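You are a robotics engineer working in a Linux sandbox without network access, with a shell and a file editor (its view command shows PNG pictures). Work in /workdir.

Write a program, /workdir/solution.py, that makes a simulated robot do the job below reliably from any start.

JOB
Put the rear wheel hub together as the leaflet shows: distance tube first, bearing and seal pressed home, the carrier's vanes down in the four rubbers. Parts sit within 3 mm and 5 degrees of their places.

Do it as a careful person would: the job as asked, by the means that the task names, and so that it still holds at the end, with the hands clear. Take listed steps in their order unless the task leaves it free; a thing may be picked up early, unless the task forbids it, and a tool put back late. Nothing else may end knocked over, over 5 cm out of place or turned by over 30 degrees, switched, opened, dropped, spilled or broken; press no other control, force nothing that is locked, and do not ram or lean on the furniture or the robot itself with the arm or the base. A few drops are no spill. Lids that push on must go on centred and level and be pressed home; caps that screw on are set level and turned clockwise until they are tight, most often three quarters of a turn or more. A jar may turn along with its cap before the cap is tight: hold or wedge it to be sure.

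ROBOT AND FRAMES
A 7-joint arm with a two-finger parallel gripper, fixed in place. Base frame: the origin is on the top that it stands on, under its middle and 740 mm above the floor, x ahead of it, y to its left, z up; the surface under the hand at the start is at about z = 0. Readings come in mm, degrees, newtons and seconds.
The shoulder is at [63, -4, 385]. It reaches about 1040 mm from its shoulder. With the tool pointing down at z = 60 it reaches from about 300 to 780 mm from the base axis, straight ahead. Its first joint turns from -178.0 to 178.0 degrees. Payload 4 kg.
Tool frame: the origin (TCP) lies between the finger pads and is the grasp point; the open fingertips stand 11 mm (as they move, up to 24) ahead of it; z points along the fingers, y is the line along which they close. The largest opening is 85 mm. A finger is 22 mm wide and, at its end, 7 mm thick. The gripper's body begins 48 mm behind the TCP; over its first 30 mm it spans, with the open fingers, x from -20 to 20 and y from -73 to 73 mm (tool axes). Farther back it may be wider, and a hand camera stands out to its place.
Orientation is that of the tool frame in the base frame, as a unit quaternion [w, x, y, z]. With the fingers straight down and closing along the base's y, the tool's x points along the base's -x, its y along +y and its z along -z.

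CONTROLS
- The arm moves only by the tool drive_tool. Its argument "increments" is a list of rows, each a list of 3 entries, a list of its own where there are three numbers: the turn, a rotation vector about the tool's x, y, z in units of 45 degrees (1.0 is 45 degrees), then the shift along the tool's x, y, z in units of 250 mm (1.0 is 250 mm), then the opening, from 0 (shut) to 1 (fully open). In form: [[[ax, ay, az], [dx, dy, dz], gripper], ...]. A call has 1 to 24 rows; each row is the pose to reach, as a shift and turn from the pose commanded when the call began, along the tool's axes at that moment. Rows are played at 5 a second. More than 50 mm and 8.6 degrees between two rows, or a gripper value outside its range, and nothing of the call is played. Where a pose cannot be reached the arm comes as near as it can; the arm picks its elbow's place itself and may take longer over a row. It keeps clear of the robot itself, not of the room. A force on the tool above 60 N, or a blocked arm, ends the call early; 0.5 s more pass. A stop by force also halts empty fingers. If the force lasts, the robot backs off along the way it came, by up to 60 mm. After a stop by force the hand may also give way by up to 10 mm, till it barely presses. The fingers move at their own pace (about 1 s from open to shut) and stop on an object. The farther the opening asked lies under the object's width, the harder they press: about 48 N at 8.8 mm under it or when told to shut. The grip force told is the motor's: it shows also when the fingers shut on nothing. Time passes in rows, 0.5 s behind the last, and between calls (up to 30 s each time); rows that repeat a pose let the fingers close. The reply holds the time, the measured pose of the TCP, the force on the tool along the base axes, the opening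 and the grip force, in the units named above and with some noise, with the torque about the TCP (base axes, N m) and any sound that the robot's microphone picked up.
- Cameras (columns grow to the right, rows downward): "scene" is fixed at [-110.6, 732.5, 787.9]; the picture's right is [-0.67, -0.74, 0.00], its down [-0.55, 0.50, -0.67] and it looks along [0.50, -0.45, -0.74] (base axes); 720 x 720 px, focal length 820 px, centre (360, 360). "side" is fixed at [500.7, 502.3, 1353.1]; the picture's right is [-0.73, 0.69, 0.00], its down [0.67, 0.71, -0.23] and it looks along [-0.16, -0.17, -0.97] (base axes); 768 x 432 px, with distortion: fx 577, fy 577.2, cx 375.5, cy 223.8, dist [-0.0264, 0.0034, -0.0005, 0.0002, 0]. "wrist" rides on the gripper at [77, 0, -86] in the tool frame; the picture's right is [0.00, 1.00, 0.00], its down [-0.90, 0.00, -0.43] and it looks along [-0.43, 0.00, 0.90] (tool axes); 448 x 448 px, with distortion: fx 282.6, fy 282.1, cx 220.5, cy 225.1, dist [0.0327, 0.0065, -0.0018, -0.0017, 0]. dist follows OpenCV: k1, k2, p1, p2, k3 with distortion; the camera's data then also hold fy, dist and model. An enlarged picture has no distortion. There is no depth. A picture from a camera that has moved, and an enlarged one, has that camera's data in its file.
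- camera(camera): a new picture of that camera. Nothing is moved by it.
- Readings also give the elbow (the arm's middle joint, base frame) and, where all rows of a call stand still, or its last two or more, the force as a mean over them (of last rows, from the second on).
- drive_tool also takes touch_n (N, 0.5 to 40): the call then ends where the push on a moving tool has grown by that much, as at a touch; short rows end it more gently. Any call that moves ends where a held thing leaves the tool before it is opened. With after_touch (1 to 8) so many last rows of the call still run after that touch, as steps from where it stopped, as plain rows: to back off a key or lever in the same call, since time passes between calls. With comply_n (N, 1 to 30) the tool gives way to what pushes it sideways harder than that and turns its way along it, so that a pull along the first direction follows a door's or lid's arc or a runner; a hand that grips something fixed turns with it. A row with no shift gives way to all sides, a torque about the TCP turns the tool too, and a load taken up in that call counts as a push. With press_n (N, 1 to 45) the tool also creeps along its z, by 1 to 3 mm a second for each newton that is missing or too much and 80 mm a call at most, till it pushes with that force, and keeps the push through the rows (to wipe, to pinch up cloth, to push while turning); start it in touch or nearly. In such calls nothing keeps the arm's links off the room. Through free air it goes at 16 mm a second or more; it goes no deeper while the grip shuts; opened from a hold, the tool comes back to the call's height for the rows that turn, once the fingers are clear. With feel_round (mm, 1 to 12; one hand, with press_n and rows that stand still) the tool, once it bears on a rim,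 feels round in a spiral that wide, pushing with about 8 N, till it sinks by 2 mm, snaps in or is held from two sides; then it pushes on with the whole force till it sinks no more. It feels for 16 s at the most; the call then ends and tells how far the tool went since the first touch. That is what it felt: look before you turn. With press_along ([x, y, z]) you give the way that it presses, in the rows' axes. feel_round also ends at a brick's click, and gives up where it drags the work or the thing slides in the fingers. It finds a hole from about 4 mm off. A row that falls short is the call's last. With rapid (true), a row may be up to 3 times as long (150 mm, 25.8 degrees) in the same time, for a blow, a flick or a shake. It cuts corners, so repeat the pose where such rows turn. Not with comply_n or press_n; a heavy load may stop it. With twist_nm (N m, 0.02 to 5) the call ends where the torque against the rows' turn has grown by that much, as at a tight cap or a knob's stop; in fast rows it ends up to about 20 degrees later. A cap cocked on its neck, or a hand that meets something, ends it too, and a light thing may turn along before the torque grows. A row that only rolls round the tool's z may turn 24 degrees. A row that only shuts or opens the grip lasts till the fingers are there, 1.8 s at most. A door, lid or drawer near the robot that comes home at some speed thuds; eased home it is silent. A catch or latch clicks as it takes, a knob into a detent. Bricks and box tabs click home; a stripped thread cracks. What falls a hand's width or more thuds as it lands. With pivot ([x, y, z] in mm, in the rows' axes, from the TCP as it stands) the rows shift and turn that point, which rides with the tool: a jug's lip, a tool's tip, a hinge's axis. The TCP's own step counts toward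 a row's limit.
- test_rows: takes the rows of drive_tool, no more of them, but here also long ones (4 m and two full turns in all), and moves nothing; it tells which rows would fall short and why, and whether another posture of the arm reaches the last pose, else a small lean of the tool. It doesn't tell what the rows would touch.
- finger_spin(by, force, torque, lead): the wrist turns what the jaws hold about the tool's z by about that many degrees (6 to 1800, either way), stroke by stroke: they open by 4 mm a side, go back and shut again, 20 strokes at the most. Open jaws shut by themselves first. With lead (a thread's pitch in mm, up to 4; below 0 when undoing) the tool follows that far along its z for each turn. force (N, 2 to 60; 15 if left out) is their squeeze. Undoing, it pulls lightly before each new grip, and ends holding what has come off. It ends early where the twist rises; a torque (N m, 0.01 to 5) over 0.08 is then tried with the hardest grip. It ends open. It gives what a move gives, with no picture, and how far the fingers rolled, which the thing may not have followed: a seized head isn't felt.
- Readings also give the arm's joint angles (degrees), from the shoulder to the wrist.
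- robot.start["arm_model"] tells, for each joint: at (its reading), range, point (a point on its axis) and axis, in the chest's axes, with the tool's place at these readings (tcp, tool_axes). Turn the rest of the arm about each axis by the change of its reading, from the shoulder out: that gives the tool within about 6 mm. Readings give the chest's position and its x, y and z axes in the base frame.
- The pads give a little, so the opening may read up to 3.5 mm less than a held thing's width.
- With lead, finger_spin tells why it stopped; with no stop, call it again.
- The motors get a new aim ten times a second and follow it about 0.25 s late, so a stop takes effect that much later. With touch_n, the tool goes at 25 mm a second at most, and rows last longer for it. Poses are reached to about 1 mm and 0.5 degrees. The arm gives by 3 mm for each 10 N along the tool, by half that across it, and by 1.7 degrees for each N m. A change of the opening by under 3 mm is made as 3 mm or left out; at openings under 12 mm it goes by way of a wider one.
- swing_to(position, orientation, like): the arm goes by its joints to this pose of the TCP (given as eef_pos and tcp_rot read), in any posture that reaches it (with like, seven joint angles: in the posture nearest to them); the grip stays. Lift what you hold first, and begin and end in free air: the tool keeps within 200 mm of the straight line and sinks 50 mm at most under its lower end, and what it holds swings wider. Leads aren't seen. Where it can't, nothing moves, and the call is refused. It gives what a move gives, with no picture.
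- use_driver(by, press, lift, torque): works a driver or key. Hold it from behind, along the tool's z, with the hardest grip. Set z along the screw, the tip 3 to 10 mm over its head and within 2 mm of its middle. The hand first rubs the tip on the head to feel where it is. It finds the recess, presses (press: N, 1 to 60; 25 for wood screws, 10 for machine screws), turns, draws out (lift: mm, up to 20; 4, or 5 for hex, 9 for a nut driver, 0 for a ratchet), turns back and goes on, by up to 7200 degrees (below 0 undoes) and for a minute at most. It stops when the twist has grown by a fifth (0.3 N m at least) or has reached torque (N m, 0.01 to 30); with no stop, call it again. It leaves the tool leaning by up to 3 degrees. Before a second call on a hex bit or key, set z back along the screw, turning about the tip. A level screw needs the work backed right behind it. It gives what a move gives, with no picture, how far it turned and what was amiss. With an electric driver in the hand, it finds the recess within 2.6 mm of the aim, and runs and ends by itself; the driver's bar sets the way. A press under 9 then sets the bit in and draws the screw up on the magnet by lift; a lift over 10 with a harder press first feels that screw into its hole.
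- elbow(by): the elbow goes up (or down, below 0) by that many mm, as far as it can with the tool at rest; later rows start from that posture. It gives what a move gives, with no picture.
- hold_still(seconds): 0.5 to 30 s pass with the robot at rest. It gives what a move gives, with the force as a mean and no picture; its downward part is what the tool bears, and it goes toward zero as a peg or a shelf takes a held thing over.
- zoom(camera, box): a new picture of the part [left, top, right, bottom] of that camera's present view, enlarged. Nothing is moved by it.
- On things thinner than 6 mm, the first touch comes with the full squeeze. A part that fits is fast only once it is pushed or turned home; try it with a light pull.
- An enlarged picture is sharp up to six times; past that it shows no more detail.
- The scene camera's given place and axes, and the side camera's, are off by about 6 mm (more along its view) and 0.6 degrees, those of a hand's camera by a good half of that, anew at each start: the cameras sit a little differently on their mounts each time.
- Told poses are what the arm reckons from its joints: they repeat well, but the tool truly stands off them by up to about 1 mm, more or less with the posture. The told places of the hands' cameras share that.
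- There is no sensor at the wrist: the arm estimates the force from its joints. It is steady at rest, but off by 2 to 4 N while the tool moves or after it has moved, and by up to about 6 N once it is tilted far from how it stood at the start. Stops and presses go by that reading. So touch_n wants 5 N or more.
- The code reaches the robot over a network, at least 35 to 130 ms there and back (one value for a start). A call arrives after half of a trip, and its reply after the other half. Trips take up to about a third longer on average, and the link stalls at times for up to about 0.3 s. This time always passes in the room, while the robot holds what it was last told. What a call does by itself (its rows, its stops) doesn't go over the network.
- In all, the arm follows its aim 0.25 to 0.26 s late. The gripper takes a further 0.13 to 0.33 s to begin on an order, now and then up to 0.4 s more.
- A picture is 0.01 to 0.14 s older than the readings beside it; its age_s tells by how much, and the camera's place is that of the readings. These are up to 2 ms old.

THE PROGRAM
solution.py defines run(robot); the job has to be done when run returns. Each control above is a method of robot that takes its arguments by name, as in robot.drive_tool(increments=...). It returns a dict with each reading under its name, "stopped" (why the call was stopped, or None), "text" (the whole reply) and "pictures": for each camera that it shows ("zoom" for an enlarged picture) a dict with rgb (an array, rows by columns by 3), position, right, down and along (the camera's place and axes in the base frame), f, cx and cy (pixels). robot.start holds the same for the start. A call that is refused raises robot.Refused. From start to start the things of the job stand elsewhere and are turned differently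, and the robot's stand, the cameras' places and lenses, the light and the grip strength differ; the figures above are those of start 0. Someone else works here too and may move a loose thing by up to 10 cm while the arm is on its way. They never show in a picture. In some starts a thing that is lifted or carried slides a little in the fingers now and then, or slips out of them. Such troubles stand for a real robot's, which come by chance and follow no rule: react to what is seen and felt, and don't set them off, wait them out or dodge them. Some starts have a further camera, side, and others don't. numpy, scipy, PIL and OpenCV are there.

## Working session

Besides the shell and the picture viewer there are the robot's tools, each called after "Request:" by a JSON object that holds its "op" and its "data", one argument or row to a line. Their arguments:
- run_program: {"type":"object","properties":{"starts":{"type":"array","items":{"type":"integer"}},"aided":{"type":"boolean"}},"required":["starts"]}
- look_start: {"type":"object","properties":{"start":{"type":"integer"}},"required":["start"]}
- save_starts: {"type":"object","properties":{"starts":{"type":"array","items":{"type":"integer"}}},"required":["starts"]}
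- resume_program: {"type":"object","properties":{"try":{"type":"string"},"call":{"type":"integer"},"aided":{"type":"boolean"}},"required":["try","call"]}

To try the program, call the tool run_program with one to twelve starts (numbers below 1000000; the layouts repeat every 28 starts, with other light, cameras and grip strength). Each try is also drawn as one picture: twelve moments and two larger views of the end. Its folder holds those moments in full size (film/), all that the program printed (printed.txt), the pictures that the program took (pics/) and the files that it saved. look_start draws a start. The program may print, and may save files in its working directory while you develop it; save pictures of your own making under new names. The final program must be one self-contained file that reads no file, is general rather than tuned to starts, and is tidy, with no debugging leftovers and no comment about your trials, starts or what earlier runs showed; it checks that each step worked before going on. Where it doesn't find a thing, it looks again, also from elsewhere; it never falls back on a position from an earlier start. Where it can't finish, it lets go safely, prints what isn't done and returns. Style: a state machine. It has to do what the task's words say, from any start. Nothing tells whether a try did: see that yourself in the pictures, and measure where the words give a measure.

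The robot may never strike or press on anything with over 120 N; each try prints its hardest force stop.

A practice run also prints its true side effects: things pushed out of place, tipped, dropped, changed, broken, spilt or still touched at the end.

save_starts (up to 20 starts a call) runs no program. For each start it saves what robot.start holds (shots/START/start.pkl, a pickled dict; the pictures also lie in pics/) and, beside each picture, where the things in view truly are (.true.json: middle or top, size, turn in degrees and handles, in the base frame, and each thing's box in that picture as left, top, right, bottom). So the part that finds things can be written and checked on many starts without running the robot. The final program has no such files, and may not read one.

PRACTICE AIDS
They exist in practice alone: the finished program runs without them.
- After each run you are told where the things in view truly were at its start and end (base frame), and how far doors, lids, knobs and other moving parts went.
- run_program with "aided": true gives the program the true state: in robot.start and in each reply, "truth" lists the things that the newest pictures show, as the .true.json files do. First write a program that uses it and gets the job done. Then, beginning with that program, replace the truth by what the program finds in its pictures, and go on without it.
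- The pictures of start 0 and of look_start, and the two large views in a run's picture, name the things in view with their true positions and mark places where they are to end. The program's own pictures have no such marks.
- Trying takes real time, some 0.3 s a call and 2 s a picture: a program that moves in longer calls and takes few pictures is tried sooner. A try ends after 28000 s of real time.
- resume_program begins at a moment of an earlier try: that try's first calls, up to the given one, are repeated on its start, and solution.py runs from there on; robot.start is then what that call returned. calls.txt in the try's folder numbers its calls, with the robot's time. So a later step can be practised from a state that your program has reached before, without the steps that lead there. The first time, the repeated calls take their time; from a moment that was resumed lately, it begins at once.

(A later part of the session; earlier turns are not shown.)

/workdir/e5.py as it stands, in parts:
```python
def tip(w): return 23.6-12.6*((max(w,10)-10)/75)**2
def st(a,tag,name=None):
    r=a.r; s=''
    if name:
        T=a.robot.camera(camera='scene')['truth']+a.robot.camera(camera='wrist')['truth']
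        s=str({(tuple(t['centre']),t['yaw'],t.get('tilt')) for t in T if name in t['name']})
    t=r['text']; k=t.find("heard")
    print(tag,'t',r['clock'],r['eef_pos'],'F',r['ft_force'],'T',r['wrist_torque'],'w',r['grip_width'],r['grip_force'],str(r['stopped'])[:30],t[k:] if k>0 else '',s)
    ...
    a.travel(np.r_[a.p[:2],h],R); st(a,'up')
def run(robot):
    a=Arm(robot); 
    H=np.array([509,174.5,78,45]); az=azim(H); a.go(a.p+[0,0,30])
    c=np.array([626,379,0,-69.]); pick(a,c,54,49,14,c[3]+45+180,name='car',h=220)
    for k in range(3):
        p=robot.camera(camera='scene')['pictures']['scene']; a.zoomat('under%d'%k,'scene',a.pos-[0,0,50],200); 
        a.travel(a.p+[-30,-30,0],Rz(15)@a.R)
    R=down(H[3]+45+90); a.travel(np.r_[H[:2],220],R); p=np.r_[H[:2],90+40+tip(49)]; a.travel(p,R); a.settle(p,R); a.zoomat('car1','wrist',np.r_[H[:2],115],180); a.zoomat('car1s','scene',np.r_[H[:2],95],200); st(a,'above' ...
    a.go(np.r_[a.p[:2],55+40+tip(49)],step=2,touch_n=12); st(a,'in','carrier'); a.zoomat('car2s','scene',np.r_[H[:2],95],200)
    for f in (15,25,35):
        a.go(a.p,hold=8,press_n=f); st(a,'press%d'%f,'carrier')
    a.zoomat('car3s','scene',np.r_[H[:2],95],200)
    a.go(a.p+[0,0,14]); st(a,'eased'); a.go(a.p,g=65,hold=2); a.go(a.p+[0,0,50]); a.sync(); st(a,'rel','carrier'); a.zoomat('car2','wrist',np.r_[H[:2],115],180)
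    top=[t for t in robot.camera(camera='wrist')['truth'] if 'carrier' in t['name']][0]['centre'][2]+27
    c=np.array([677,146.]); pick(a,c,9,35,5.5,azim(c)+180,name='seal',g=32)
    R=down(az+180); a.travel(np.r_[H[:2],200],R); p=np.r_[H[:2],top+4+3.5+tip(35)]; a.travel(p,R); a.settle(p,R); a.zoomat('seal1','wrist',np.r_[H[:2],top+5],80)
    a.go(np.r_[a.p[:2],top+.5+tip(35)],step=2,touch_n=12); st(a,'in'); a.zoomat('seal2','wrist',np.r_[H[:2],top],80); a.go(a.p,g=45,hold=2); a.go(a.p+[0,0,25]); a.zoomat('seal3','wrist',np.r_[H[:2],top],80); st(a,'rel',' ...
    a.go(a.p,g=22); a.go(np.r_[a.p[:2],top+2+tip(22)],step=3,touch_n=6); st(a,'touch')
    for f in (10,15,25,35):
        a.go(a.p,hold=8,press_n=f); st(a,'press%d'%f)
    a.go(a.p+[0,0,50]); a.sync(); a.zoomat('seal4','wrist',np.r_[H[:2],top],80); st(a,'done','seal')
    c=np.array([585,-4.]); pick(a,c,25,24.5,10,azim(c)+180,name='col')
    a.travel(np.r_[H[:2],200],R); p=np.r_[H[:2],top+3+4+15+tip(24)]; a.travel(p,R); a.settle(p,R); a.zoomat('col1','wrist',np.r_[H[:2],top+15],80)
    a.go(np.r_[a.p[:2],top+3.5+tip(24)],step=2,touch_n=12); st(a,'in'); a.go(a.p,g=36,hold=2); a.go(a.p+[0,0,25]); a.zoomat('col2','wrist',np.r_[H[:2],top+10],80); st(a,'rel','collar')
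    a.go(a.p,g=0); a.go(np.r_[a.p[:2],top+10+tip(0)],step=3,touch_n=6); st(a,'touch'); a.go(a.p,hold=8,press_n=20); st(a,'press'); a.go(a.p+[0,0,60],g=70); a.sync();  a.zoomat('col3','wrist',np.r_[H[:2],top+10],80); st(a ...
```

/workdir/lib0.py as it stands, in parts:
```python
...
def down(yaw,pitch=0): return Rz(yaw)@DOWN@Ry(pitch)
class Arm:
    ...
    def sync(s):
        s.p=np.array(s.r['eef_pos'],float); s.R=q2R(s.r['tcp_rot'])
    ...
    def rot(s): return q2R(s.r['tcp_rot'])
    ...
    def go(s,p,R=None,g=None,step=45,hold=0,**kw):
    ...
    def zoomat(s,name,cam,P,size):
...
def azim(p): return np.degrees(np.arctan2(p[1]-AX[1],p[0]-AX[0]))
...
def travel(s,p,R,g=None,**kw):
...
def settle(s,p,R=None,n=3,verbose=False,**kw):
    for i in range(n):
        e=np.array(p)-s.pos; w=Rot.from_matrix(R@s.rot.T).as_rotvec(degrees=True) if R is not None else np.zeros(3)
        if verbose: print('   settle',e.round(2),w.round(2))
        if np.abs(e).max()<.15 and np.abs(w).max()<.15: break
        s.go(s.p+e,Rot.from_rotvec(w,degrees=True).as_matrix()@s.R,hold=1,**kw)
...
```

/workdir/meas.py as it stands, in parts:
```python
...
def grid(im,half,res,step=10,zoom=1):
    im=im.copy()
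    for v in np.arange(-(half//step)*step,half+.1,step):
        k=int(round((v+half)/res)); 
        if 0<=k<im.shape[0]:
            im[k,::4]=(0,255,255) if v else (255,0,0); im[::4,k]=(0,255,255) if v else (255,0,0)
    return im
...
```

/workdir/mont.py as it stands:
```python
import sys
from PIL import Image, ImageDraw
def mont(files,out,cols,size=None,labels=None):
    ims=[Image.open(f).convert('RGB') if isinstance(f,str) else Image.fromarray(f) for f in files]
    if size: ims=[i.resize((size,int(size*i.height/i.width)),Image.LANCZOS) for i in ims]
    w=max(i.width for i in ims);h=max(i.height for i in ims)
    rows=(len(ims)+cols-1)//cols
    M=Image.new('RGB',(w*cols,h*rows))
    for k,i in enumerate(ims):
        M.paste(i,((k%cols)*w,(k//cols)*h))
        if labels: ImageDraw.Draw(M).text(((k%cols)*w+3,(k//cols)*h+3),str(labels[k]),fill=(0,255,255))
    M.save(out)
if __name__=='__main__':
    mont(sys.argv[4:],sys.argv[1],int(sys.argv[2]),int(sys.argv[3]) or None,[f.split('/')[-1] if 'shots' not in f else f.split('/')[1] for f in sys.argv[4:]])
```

View /workdir/t/a.png

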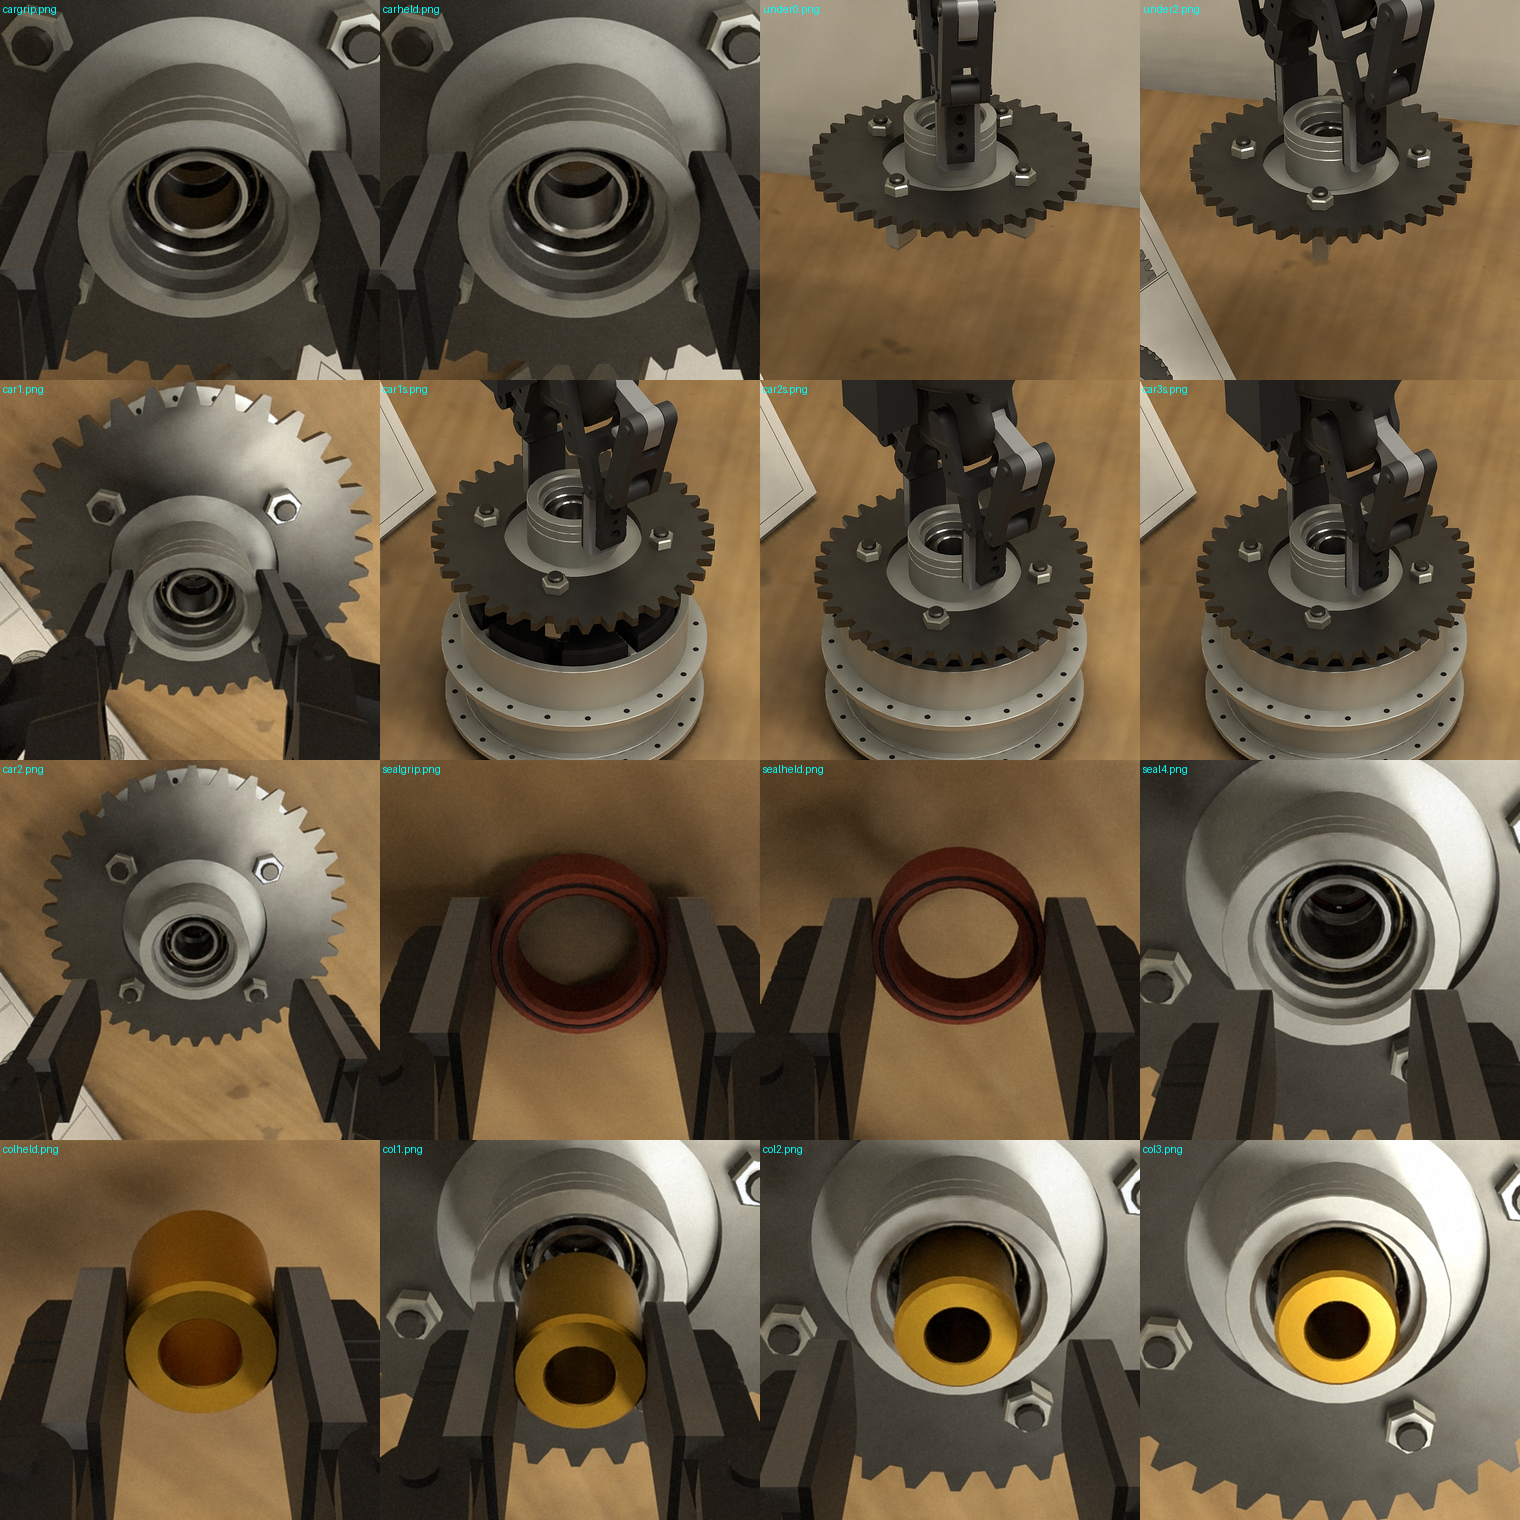

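```bash
cd /workdir; grep -n "24[4-9]\.\|25[0-2]\." runs/010_start8/calls.txt | cut -c1-120; python3 - <<'E'
s=open('e5.py').read()
s=s[:s.index('def run')]
s+='''def run(robot):
    a=Arm(robot); H=np.array([508.5,174.3]); top=120; az=azim(H)
    c=np.array([677,146.]); R=down(azim(c)+180); a.go(a.p+[0,0,30],g=50); a.travel(np.r_[c,150],R); p=np.r_[c,50]; a.travel(p,R); a.settle(p,R)
    a.go(np.r_[a.p[:2],3.5+tip(35)],step=10,hold=1)
    for k,g in enumerate((30,27,23,18,10,0)):
        a.go(a.p,g=g,hold=2); st(a,'g%d'%g); a.zoomat('sq%d'%k,'wrist',a.pos-[0,0,20],70)
    a.go(a.p,g=27,hold=2); st(a,'g27'); a.go(a.p+[0,0,10],step=5); a.go(a.p+[0,0,30],step=15); st(a,'up','seal'); a.zoomat('sq6','wrist',a.pos-[0,0,20],70)
    a.go(a.p-[0,0,40],step=10); a.go(a.p,g=50,hold=2); a.go(a.p+[0,0,30]); st(a,'rel','seal')
    c=np.array([t for t in robot.camera(camera='wrist')['truth'] if 'seal' in t['name']][0]['centre'][:2],float)
    g=18; p=np.r_[c+R[:2,1]*(g/2+3.5),45]; a.go(p,g=g); a.settle(p,R); a.zoomat('sq7','wrist',np.r_[c,9],70)
    a.go(np.r_[a.p[:2],3.5+tip(10)],step=3,touch_n=6); st(a,'in'); a.zoomat('sq8','wrist',np.r_[c,9],70)
    a.go(a.p,g=9,hold=2); st(a,'g9'); a.zoomat('sq9','wrist',np.r_[c,9],70); a.go(a.p,g=0,hold=2); st(a,'g0'); a.zoomat('sq10','wrist',np.r_[c,9],70)
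    a.go(a.p+[0,0,30],step=15); a.travel(np.r_[a.p[:2],200],R); st(a,'up','seal')
    off=R.T@np.r_[c-p[:2],0]; off[1]=-(17.5-a.r['grip_width']/2)
    R=down(az+180); P=H-(R@off)[:2]; a.travel(np.r_[P,200],R); p=np.r_[P,top+4+3.5+tip(10)]; a.travel(p,R); a.settle(p,R); a.zoomat('sq11','wrist',np.r_[H,top+5],80); st(a,'above','seal')
    a.go(np.r_[a.p[:2],top+.5+tip(10)],step=2,touch_n=12); st(a,'in','seal'); a.zoomat('sq12','wrist',np.r_[H,top],80); a.go(a.p,g=18,hold=2); a.go(a.p+[0,0,25]); a.zoomat('sq13','wrist',np.r_[H,top],80); st(a,'rel','seal')
    p=np.r_[H,a.p[2]]; a.go(p,g=22); a.settle(p,R); a.go(np.r_[a.p[:2],top+2+tip(22)],step=3,touch_n=6); st(a,'touch')
    for f in (10,15,25,35):
        a.go(a.p,hold=8,press_n=f); st(a,'press%d'%f)
    a.zoomat('sq14','wrist',np.r_[H,top],80);a.go(a.p+[0,0,50]); a.sync(); a.zoomat('sq15','wrist',np.r_[H,top],80); st(a,'done','seal')
'''
open('e6.py','w').write(s)
E
cat lib0.py e6.py > solution.py
```

```text
214:214 244.9 s drive_tool
215:215 246.5 s drive_tool
216:216 247.6 s drive_tool
217:217 247.6 s camera
218:218 247.7 s camera
219:219 247.7 s zoom
220:220 247.9 s camera
221:221 249.3 s drive_tool
222:222 251.6 s swing_to
223:223 252.9 s drive_tool
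```

Request:
{"op": "resume_program", "data": {
  "try": "runs/010_start8",
  "call": 219,
  "aided": true
}}

```text
start 8: the program ran to its end; ended at 317 s after 79 calls; force stops 0; side effects: none; picture: runs/011_start8/film.png
truly, at the start (base frame, mm): rear wheel hub middle [509.0, 175.0, 39.0], turned 45.0 degrees; long distance tube middle [486.0, 21.0, 28.0], turned -31.0 degrees; sprocket carrier middle [626.0, 379.0, 27.0], turned -69.0 degrees; gold axle collar middle [585.0, -4.0, 13.0], turned 84.0 degrees; black damper rubber middle [363.0, 135.0, 14.0], turned -124.0 degrees; black damper rubber middle [325.0, -112.0, 14.0], turned -7.0 degrees; black damper rubber middle [401.0, -3.0, 14.0], turned -142.0 degrees; black damper rubber middle [313.0, 60.0, 14.0], turned -33.0 degrees; wheel bearing middle [608.0, 56.0, 6.0], turned 32.0 degrees; brown dust seal middle [677.0, 146.0, 5.0], turned 172.0 degrees; leaflet middle [306.0, 390.0, 133.0], turned 21.0 degrees
truly, at the end (base frame, mm): rear wheel hub middle [509.0, 174.0, 39.0], turned 45.0 degrees; sprocket carrier middle [509.0, 175.0, 93.0], turned -45.0 degrees; gold axle collar middle [585.0, -4.0, 13.0], turned 84.0 degrees; black damper rubber middle [538.0, 203.0, 72.0], turned 45.0 degrees; black damper rubber middle [481.0, 146.0, 72.0], turned -135.0 degrees; black damper rubber middle [538.0, 146.0, 72.0], turned -45.0 degrees; wheel bearing middle [509.0, 174.0, 76.0], turned 45.0 degrees; brown dust seal middle [509.0, 175.0, 120.0], turned 173.0 degrees; leaflet middle [306.0, 390.0, 133.0], turned 21.0 degrees
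g30 t 259.0 [676.8, 146.5, 25.7] F [0.3, 0.2, 0.3] T [0.09, 0.03, 0.04] w 29.9 1.4 None  
g27 t 260.7 [676.8, 146.4, 25.8] F [0.0, -0.1, 0.2] T [0.12, 0.04, -0.02] w 25.5 2.9 None  
g23 t 262.7 [676.8, 146.4, 25.4] F [0.4, 1.0, -1.1] T [-0.02, 0.06, 0.09] w 22.4 5.7 None  
g18 t 264.9 [676.8, 146.4, 26.0] F [0.4, 0.9, -1.9] T [-0.06, 0.04, 0.08] w 20.0 8.5 None  
g10 t 266.7 [676.9, 146.5, 26.2] F [0.3, 0.8, -2.3] T [0.06, 0.05, 0.08] w 17.2 38.2 None  
g0 t 268.0 [676.9, 146.5, 26.2] F [0.6, 0.7, -2.0] T [0.08, 0.08, 0.07] w 17.2 38.1 None  
g27 t 269.8 [676.7, 146.4, 25.7] F [0.9, 3.8, -0.3] T [-0.4, 0.16, 0.11] w 27.5 1.7 None  
up t 272.0 [676.9, 146.2, 65.6] F [-0.1, 2.1, -0.5] T [-0.2, 0.04, 0.07] w 27.5 2.2 None  {((677.0, 146.0, 45.0), 171.0, 0)}
rel t 276.3 [676.6, 146.1, 56.0] F [-1.4, 2.3, 1.5] T [-0.29, -0.09, 0.34] w 50.4 0.1 None  {((677.0, 147.0, 5.0), 171.0, 0)}
in t 282.4 [679.5, 135.0, 26.9] F [0.0, 3.8, 2.0] T [-0.58, 0.13, 0.1] w 18.5 0.2 None  
g9 t 284.8 [679.6, 134.9, 26.8] F [-0.1, 3.8, 1.9] T [-0.58, 0.12, 0.1] w 10.3 2.4 stopped in row 3: the held thi  
g0 t 286.2 [679.6, 134.9, 26.8] F [-0.1, 3.9, 1.9] T [-0.62, 0.11, 0.1] w 9.9 43.0 None  
up t 288.8 [679.8, 134.9, 200.5] F [-0.4, 1.4, 0.7] T [-0.01, 0.03, 0.05] w 9.9 42.4 None  {((677.0, 147.0, 178.0), 166.0, 0)}
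above t 295.5 [512.6, 162.1, 150.2] F [-2.2, 2.3, 1.0] T [-0.11, -0.3, -0.01] w 9.9 42.2 None  {((508.0, 174.0, 128.0), 174.0, 1)}
in t 297.1 [513.0, 162.4, 144.5] F [0.7, 1.2, 2.6] T [-0.03, 0.03, 0.2] w 9.9 42.2 None  {((509.0, 174.0, 122.0), 174.0, 1)}
rel t 299.7 [512.7, 162.3, 169.6] F [0.5, 2.6, 0.7] T [-0.28, 0.17, 0.04] w 18.0 0.0 None  {((508.0, 174.0, 121.0), 174.0, 0)}
touch t 306.4 [508.8, 174.6, 149.2] F [1.2, 1.1, 1.8] T [0.05, 0.27, 0.05] w 22.0 0.0 stopped in row 8: the force on  
press10 t 308.8 [509.2, 174.7, 149.0] F [-1.5, 0.6, 9.8] T [-0.07, 0.25, -0.01] w 22.0 0.1 None  
press15 t 311.1 [509.3, 174.7, 148.8] F [-2.9, -0.2, 14.9] T [-0.09, 0.28, -0.01] w 22.0 0.3 None  
press25 t 313.5 [509.3, 174.8, 147.9] F [-6.2, -0.8, 24.6] T [-0.12, 0.3, 0.11] w 22.0 1.6 None heard: snap 
press35 t 315.8 [509.5, 174.8, 147.8] F [-7.2, -1.8, 35.0] T [-0.14, 0.43, 0.14] w 22.4 2.4 None  
done t 317.1 [509.0, 174.6, 180.2] F [0.3, 2.4, 1.7] T [-0.4, -0.07, 0.0] w 22.0 0.1 None  {((509.0, 175.0, 120.0), 173.0, 0)}
```

```bash
cd /workdir; R=runs/011_start8; head -12 $R/printed.txt | cut -c1-200; python3 mont.py t/a.png 4 380 $R/sq?.png $R/sq1?.png
```

```text
g30 t 259.0 [676.8, 146.5, 25.7] F [0.3, 0.2, 0.3] T [0.09, 0.03, 0.04] w 29.9 1.4 None  
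g27 t 260.7 [676.8, 146.4, 25.8] F [0.0, -0.1, 0.2] T [0.12, 0.04, -0.02] w 25.5 2.9 None  
g23 t 262.7 [676.8, 146.4, 25.4] F [0.4, 1.0, -1.1] T [-0.02, 0.06, 0.09] w 22.4 5.7 None  
g18 t 264.9 [676.8, 146.4, 26.0] F [0.4, 0.9, -1.9] T [-0.06, 0.04, 0.08] w 20.0 8.5 None  
g10 t 266.7 [676.9, 146.5, 26.2] F [0.3, 0.8, -2.3] T [0.06, 0.05, 0.08] w 17.2 38.2 None  
g0 t 268.0 [676.9, 146.5, 26.2] F [0.6, 0.7, -2.0] T [0.08, 0.08, 0.07] w 17.2 38.1 None  
g27 t 269.8 [676.7, 146.4, 25.7] F [0.9, 3.8, -0.3] T [-0.4, 0.16, 0.11] w 27.5 1.7 None  
up t 272.0 [676.9, 146.2, 65.6] F [-0.1, 2.1, -0.5] T [-0.2, 0.04, 0.07] w 27.5 2.2 None  {((677.0, 146.0, 45.0), 171.0, 0)}
rel t 276.3 [676.6, 146.1, 56.0] F [-1.4, 2.3, 1.5] T [-0.29, -0.09, 0.34] w 50.4 0.1 None  {((677.0, 147.0, 5.0), 171.0, 0)}
in t 282.4 [679.5, 135.0, 26.9] F [0.0, 3.8, 2.0] T [-0.58, 0.13, 0.1] w 18.5 0.2 None  
g9 t 284.8 [679.6, 134.9, 26.8] F [-0.1, 3.8, 1.9] T [-0.58, 0.12, 0.1] w 10.3 2.4 stopped in row 3: the held thi  
g0 t 286.2 [679.6, 134.9, 26.8] F [-0.1, 3.9, 1.9] T [-0.62, 0.11, 0.1] w 9.9 43.0 None  
```

View /workdir/t/a.png

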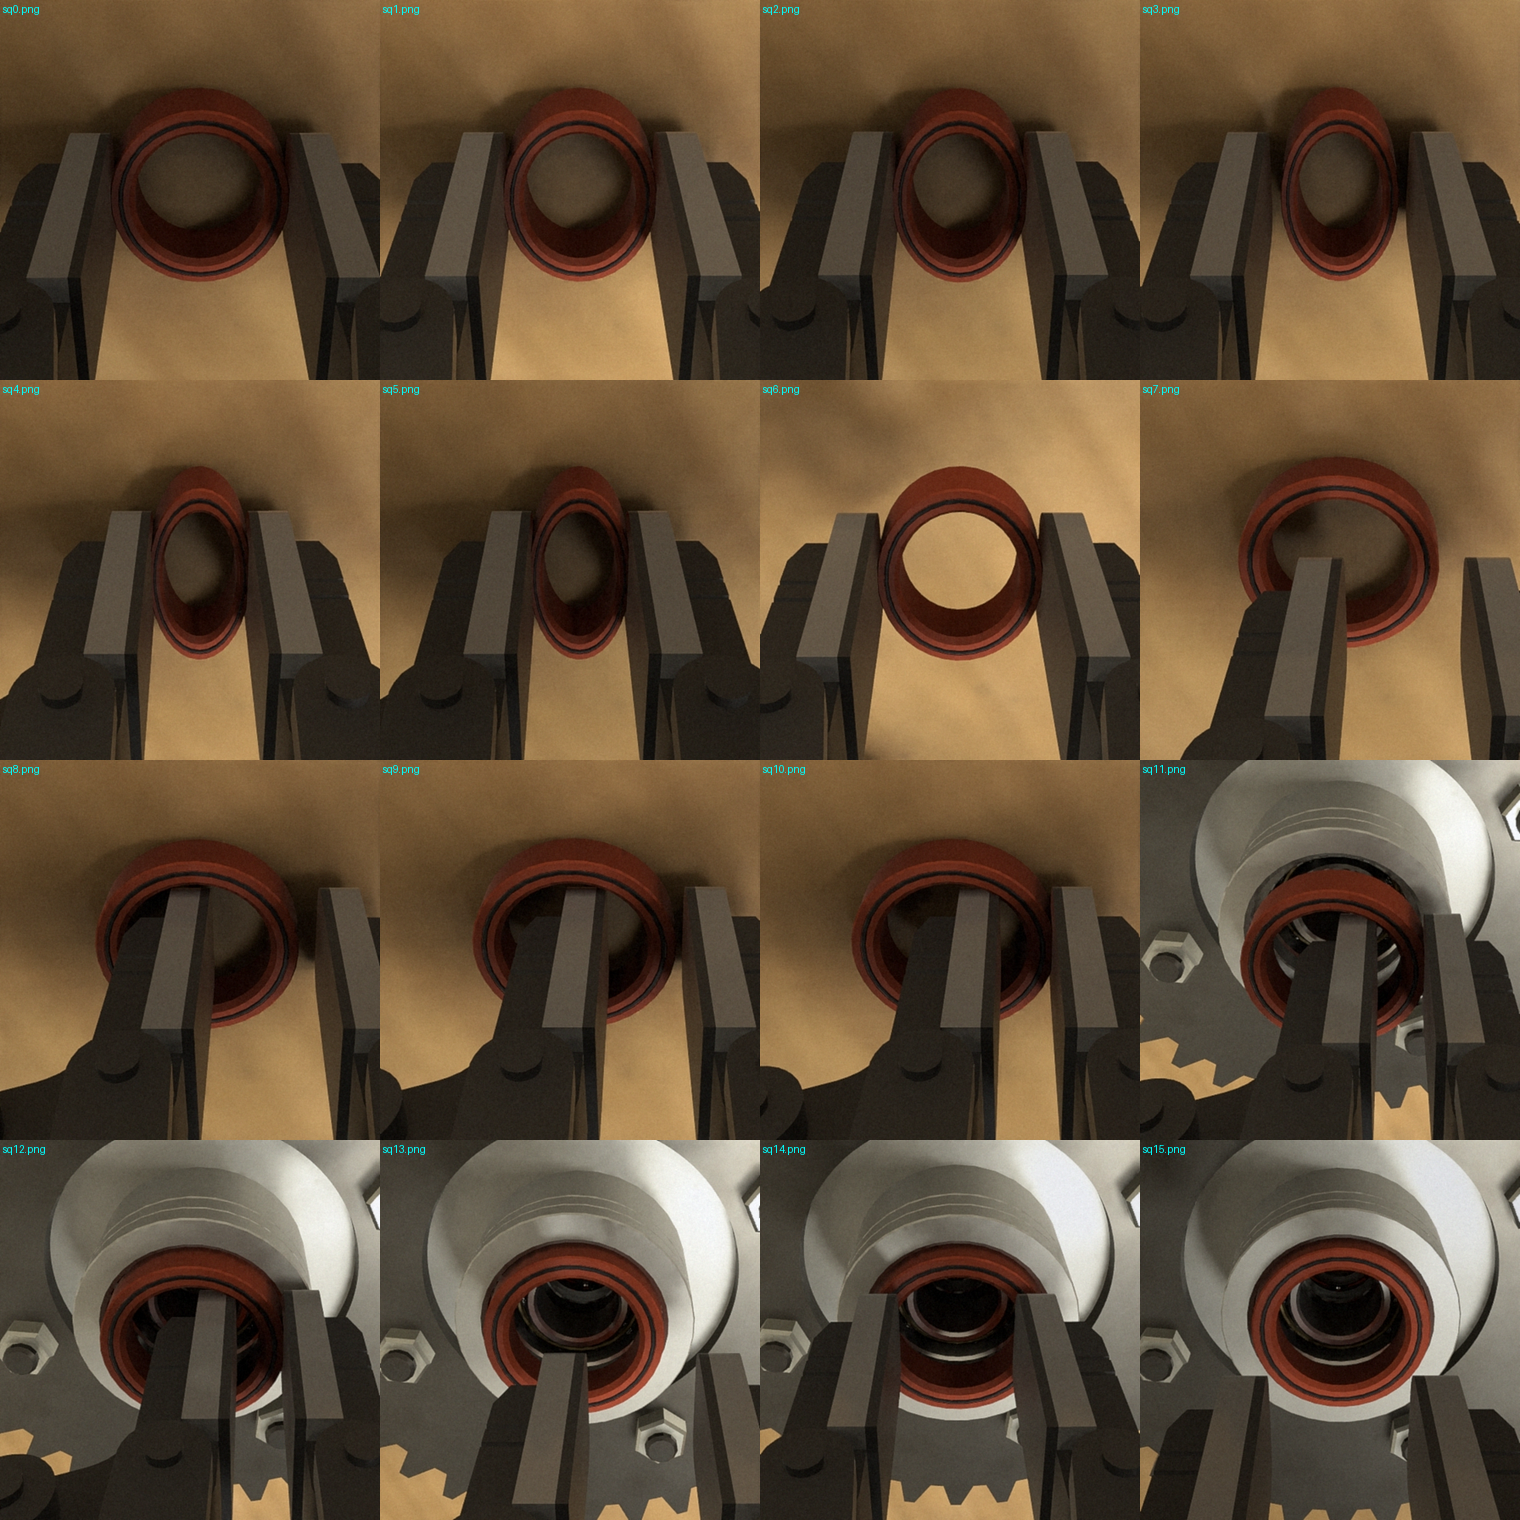

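```bash
cd /workdir; python3 - <<'E'
import pickle,numpy as np,cv2
from mont import mont
ims=[]
for s in range(14):
    d=pickle.load(open(f'shots/{s}/start.pkl','rb')); p=d['pictures']['scene']; im=p['rgb'].copy()
    A=np.array([p['right'],p['down'],p['along']])
    def pr(P):
        v=(np.array(P,float)-p['position'])@A.T; return np.int32(v[:,:2]/v[:,2:]*p['f']+[p['cx'],p['cy']])
    cv2.polylines(im,[pr([[120,-128,100],[120,128,100],[-120,128,100],[-120,-128,100]])],True,(0,255,0),2)
    ims.append(im)
mont(ims,'t/a.png',5,330,list(range(14)))
print(d['arm_model'])
E
```

```text
{'at': [-67.95, 28.69, 2.13, 85.64, -1.07, 65.72, -109.79], 'range': [[-175.0, 175.0], [-126.0, 126.0], [-175.0, 175.0], [2.0, 145.0], [-175.0, 175.0], [-117.0, 117.0], [-175.0, 175.0]], 'point': [[60.0, 0.0, -128.3], [55.0, -2.0, 0.0], [87.0, -98.0, 184.6], [130.9, -189.4, 369.0], [201.0, -366.0, 283.1], [233.7, -456.9, 239.5], [233.8, -456.8, 72.1]], 'axis': [[0.0, 0.0, 1.0], [0.9269, 0.3754, 0.0], [-0.1802, 0.4449, -0.8772], [0.9384, 0.345, -0.0178], [-0.3076, 0.8579, 0.4116], [0.9412, 0.3378, -0.0007], [0.0008, -0.0001, 1.0]], 'slides': [False, False, False, False, False, False, False], 'tcp': [233.7, -456.8, -70.0], 'tool_axes': [[-1.0, 0.0009, 0.0008], [0.0009, 1.0, 0.0001], [-0.0008, 0.0001, -1.0]]}
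```

View /workdir/t/a.png

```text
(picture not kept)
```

```bash
cd /workdir; python3 - <<'E'
import pickle,numpy as np,cv2
from mont import mont
from meas import grid
ims=[];L=[]
for s,c in ((0,'scene'),(3,'scene'),(9,'scene'),(11,'scene'),(13,'scene'),(3,'side'),(2,'side'),(12,'scene')):
    d=pickle.load(open(f'shots/{s}/start.pkl','rb')); p=d['pictures'][c]
    A=np.array([p['right'],p['down'],p['along']])
    t=np.arange(-300,300.1,1.5); X,Y=np.meshgrid(t,-t); v=(np.stack([X,Y,X*0+100],-1)-p['position'])@A.T
    u=(v[...,:2]/v[...,2:]*p['f']+[p['cx']-.5,p['cy']-.5]).astype(np.float32)
    ims.append(grid((255*(cv2.remap(p['rgb'],u[...,0],u[...,1],cv2.INTER_CUBIC)/255)**.6).astype(np.uint8),300,1.5,100)); L.append(f'{s}{c}')
mont(ims,'t/a.png',4,None,L)
E
```

```text
(no output)
```

View /workdir/t/a.png

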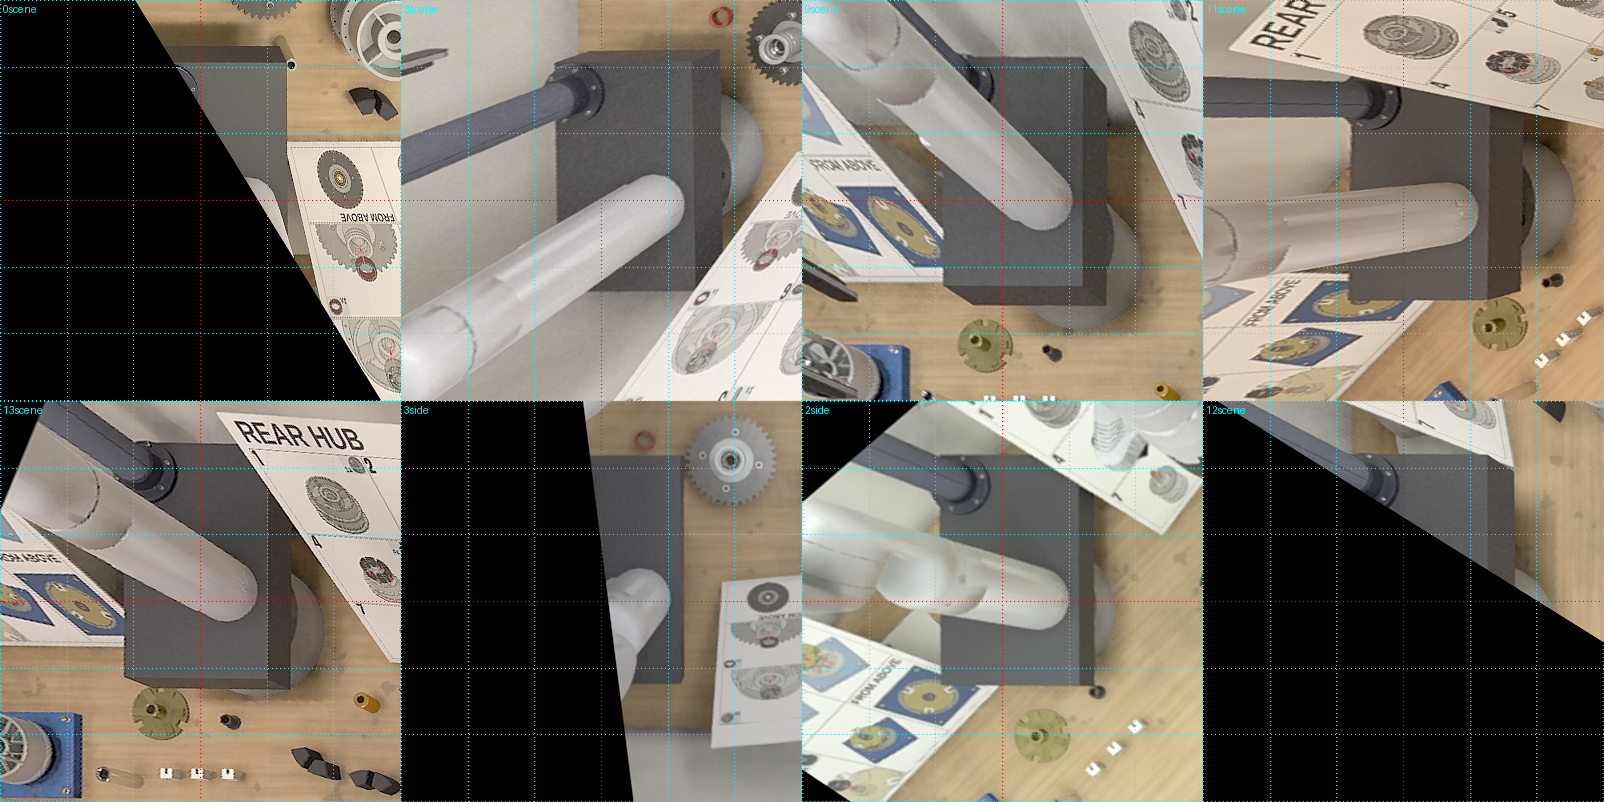

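```bash
cd /workdir; cat > e7.py <<'E'
def st(a,tag): print(tag,'t',a.r['clock'],(a.pos-a.p).round(1),Rot.from_matrix(a.rot@a.R.T).as_rotvec(degrees=True).round(1),np.round(a.r['joint angles']).astype(int).tolist(),a.r['stopped'] or '')
def run(robot):
    a=Arm(robot); a.go(a.p+[0,0,30])
    for c,sp in (((290,-60),-80),((330,-30),120),((305,-50),20)):
        c=np.array(c,float); R=down(azim(c)+180+sp)
        a.travel(np.r_[c,200],R); st(a,'above')
        a.r=robot.elbow(by=300); st(a,'elbow')
        for z in (120,90,70,55): a.go(np.r_[c,z],step=10); st(a,z)
        a.go(np.r_[c,160],step=20); st(a,'up')
        a.travel(np.r_[450,0,200],down(180+sp)); st(a,'away')
        a.r=robot.elbow(by=300); st(a,'elbow')
    print(a.r['text'][-200:])
E
cat lib0.py e7.py > solution.py
```

```text
(no output)
```

Request:
{"op": "run_program", "data": {
  "starts": [7]
}}

```text
start 7: the program ran to its end; ended at 60 s after 32 calls; force stops 0; side effects: none; picture: runs/012_start7/film.png
truly, at the start (base frame, mm): rear wheel hub middle [460.0, 113.0, 39.0], turned 144.0 degrees; long distance tube middle [586.0, 192.0, 28.0], turned 124.0 degrees; sprocket carrier middle [705.0, 407.0, 27.0], turned 78.0 degrees; gold axle collar middle [499.0, -36.0, 13.0], turned -25.0 degrees; black damper rubber middle [376.0, 211.0, 14.0], turned -56.0 degrees; black damper rubber middle [381.0, -132.0, 14.0], turned 129.0 degrees; black damper rubber middle [585.0, 70.0, 14.0], turned 139.0 degrees; black damper rubber middle [311.0, 7.0, 14.0], turned -49.0 degrees; wheel bearing middle [596.0, 312.0, 6.0], turned 32.0 degrees; brown dust seal middle [504.0, 322.0, 5.0], turned -60.0 degrees; leaflet middle [265.0, 370.0, 133.0], turned 48.0 degrees
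truly, at the end (base frame, mm): rear wheel hub middle [460.0, 113.0, 39.0], turned 144.0 degrees; long distance tube middle [586.0, 192.0, 28.0], turned 124.0 degrees; sprocket carrier middle [705.0, 407.0, 27.0], turned 78.0 degrees; gold axle collar middle [499.0, -36.0, 13.0], turned -25.0 degrees; black damper rubber middle [376.0, 211.0, 14.0], turned -56.0 degrees; black damper rubber middle [381.0, -132.0, 14.0], turned 129.0 degrees; black damper rubber middle [585.0, 70.0, 14.0], turned 139.0 degrees; black damper rubber middle [311.0, 7.0, 14.0], turned -49.0 degrees; wheel bearing middle [596.0, 312.0, 6.0], turned 32.0 degrees; brown dust seal middle [504.0, 322.0, 5.0], turned -60.0 degrees; white guide shoe middle [153.0, -195.0, 9.0], turned 135.0 degrees; leaflet middle [265.0, 370.0, 133.0], turned 48.0 degrees; black flange nut middle [81.0, -138.0, 7.0], turned 45.0 degrees; white guide shoe middle [117.0, -230.0, 9.0], turned 135.0 degrees
above t 9.4 [-0.2  0.2 -0.4] [ 0.3 -0.2 -0.2] [28, 19, 53, 142, -31, 30, -43] 
elbow t 10.7 [-0.1  0.2 -0.3] [ 0.2 -0.2  0. ] [18, 16, 41, 142, -23, 28, -52] 
120 t 14.9 [-0.5  0.5 -0.2] [-0.1  0.1  0.2] [-18, 32, -5, 145, 38, 4, -119] 
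90 t 19.2 [ 0.7 -1.9  1.1] [0.6 0.2 0.3] [-58, 64, -66, 144, 92, 55, -175] 
70 t 20.0 [ 1.  -2.  21.2] [0.6 0.2 0.5] [-58, 64, -66, 144, 92, 55, -175] 
55 t 21.2 [ 2.1 -3.6 20.9] [0.7 0.4 0.5] [-62, 88, -85, 143, 93, 85, -175] 
up t 23.5 [ 1.5 -1.9 21.4] [0.3 0.1 0.2] [-68, 59, -91, 140, 68, 67, -162] 
SHORT t 25.0 pos [451.4, -2.2, 220.5] cmd [450.   0. 200.] F [0.0, 2.3, 1.5] T [-0.25, -0.16, -0.07] w 85.1 0.1 q [-46.6, 62.2, -87.7, 110.6, 63.9, 78.3, -140.5] None 
away t 25.0 [0. 0. 0.] [0. 0. 0.] [-47, 62, -88, 111, 64, 78, -140] 
elbow t 28.4 [0. 0. 0.] [ 0.1 -0.1 -0. ] [-8, 26, -10, 112, 6, 42, -85] 
above t 34.4 [ 0.3  0.5 -0.1] [-0.1 -0.1  0. ] [-53, 32, -64, 134, 47, 41, 68] 
elbow t 36.2 [0.3 0.5 0. ] [-0.1 -0.2 -0.1] [-35, 21, -35, 134, 24, 30, 94] 
120 t 38.4 [-0.5  0.2  0.2] [-0.1 -0.1 -0.1] [-17, 33, -14, 139, 42, 11, 78] 
90 t 39.5 [-0.4  0.4  0. ] [-0.1 -0.1 -0.1] [-8, 39, -2, 140, 45, 2, 75] 
70 t 40.5 [ 0.   0.4 -0.2] [-0.1 -0.1 -0.1] [-3, 43, 4, 140, 45, -4, 75] 
55 t 41.5 [0.2 0.1 0.1] [-0.1 -0.1 -0.1] [0, 46, 8, 140, 45, -8, 75] 
up t 43.3 [ 0.   0.  -0.1] [-0.1 -0.2 -0.1] [-28, 28, -28, 137, 35, 22, 83] 
away t 44.4 [0.4 0.5 0. ] [ 0.1  0.1 -0.1] [-26, 33, -36, 113, 29, 43, 92] 
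elbow t 46.1 [-0.1  0.1  0. ] [-0.2 -0.  -0.1] [-9, 28, -12, 114, 9, 38, 111] 
above t 49.5 [-0.1  0.3  0.1] [-0.1 -0.2 -0.3] [3, 15, 18, 139, -10, 27, 32] 
elbow t 50.3 [ 0.1  0.4 -0.1] [-0.1 -0.1 -0.1] [3, 15, 18, 139, -10, 27, 32] 
120 t 52.5 [-0.1  0.9  0.1] [-0.1 -0.  -0.1] [-8, 32, 4, 143, -22, 6, 43] 
90 t 53.7 [-0.3  0.4 -0.2] [-0.1 -0.  -0.2] [-13, 39, -2, 144, -23, -3, 43] 
70 t 54.7 [0.  0.3 0. ] [-0.1 -0.1 -0.1] [-15, 43, -4, 144, -22, -8, 42] 
55 t 55.6 [0.2 0.3 0.2] [-0.1 -0.1 -0.1] [-16, 47, -6, 144, -22, -11, 42] 
up t 57.4 [-0.5  0.5  0.5] [ 0.  -0.1 -0.2] [0, 23, 14, 142, -20, 17, 41] 
away t 59.0 [-0.1  0.6  0. ] [-0.3  0.2 -0.1] [12, 28, 17, 114, -12, 39, 32] 
elbow t 59.8 [-0.4  0.4  0.2] [-0.2  0.1 -0.1] [12, 28, 17, 115, -12, 39, 32] 
-12.1, 39.0, 31.9]
elbow: [257.0, 37.0, 755.1]
out of reach, approached as far as the arm can: row 1
chest position: [-0.1, -0.2, 384.8]
chest axes: [[1.0, 0.0, 0.0], [0.0, 1.0, 0.0], [0.0, 0.0, 1.0]]
```

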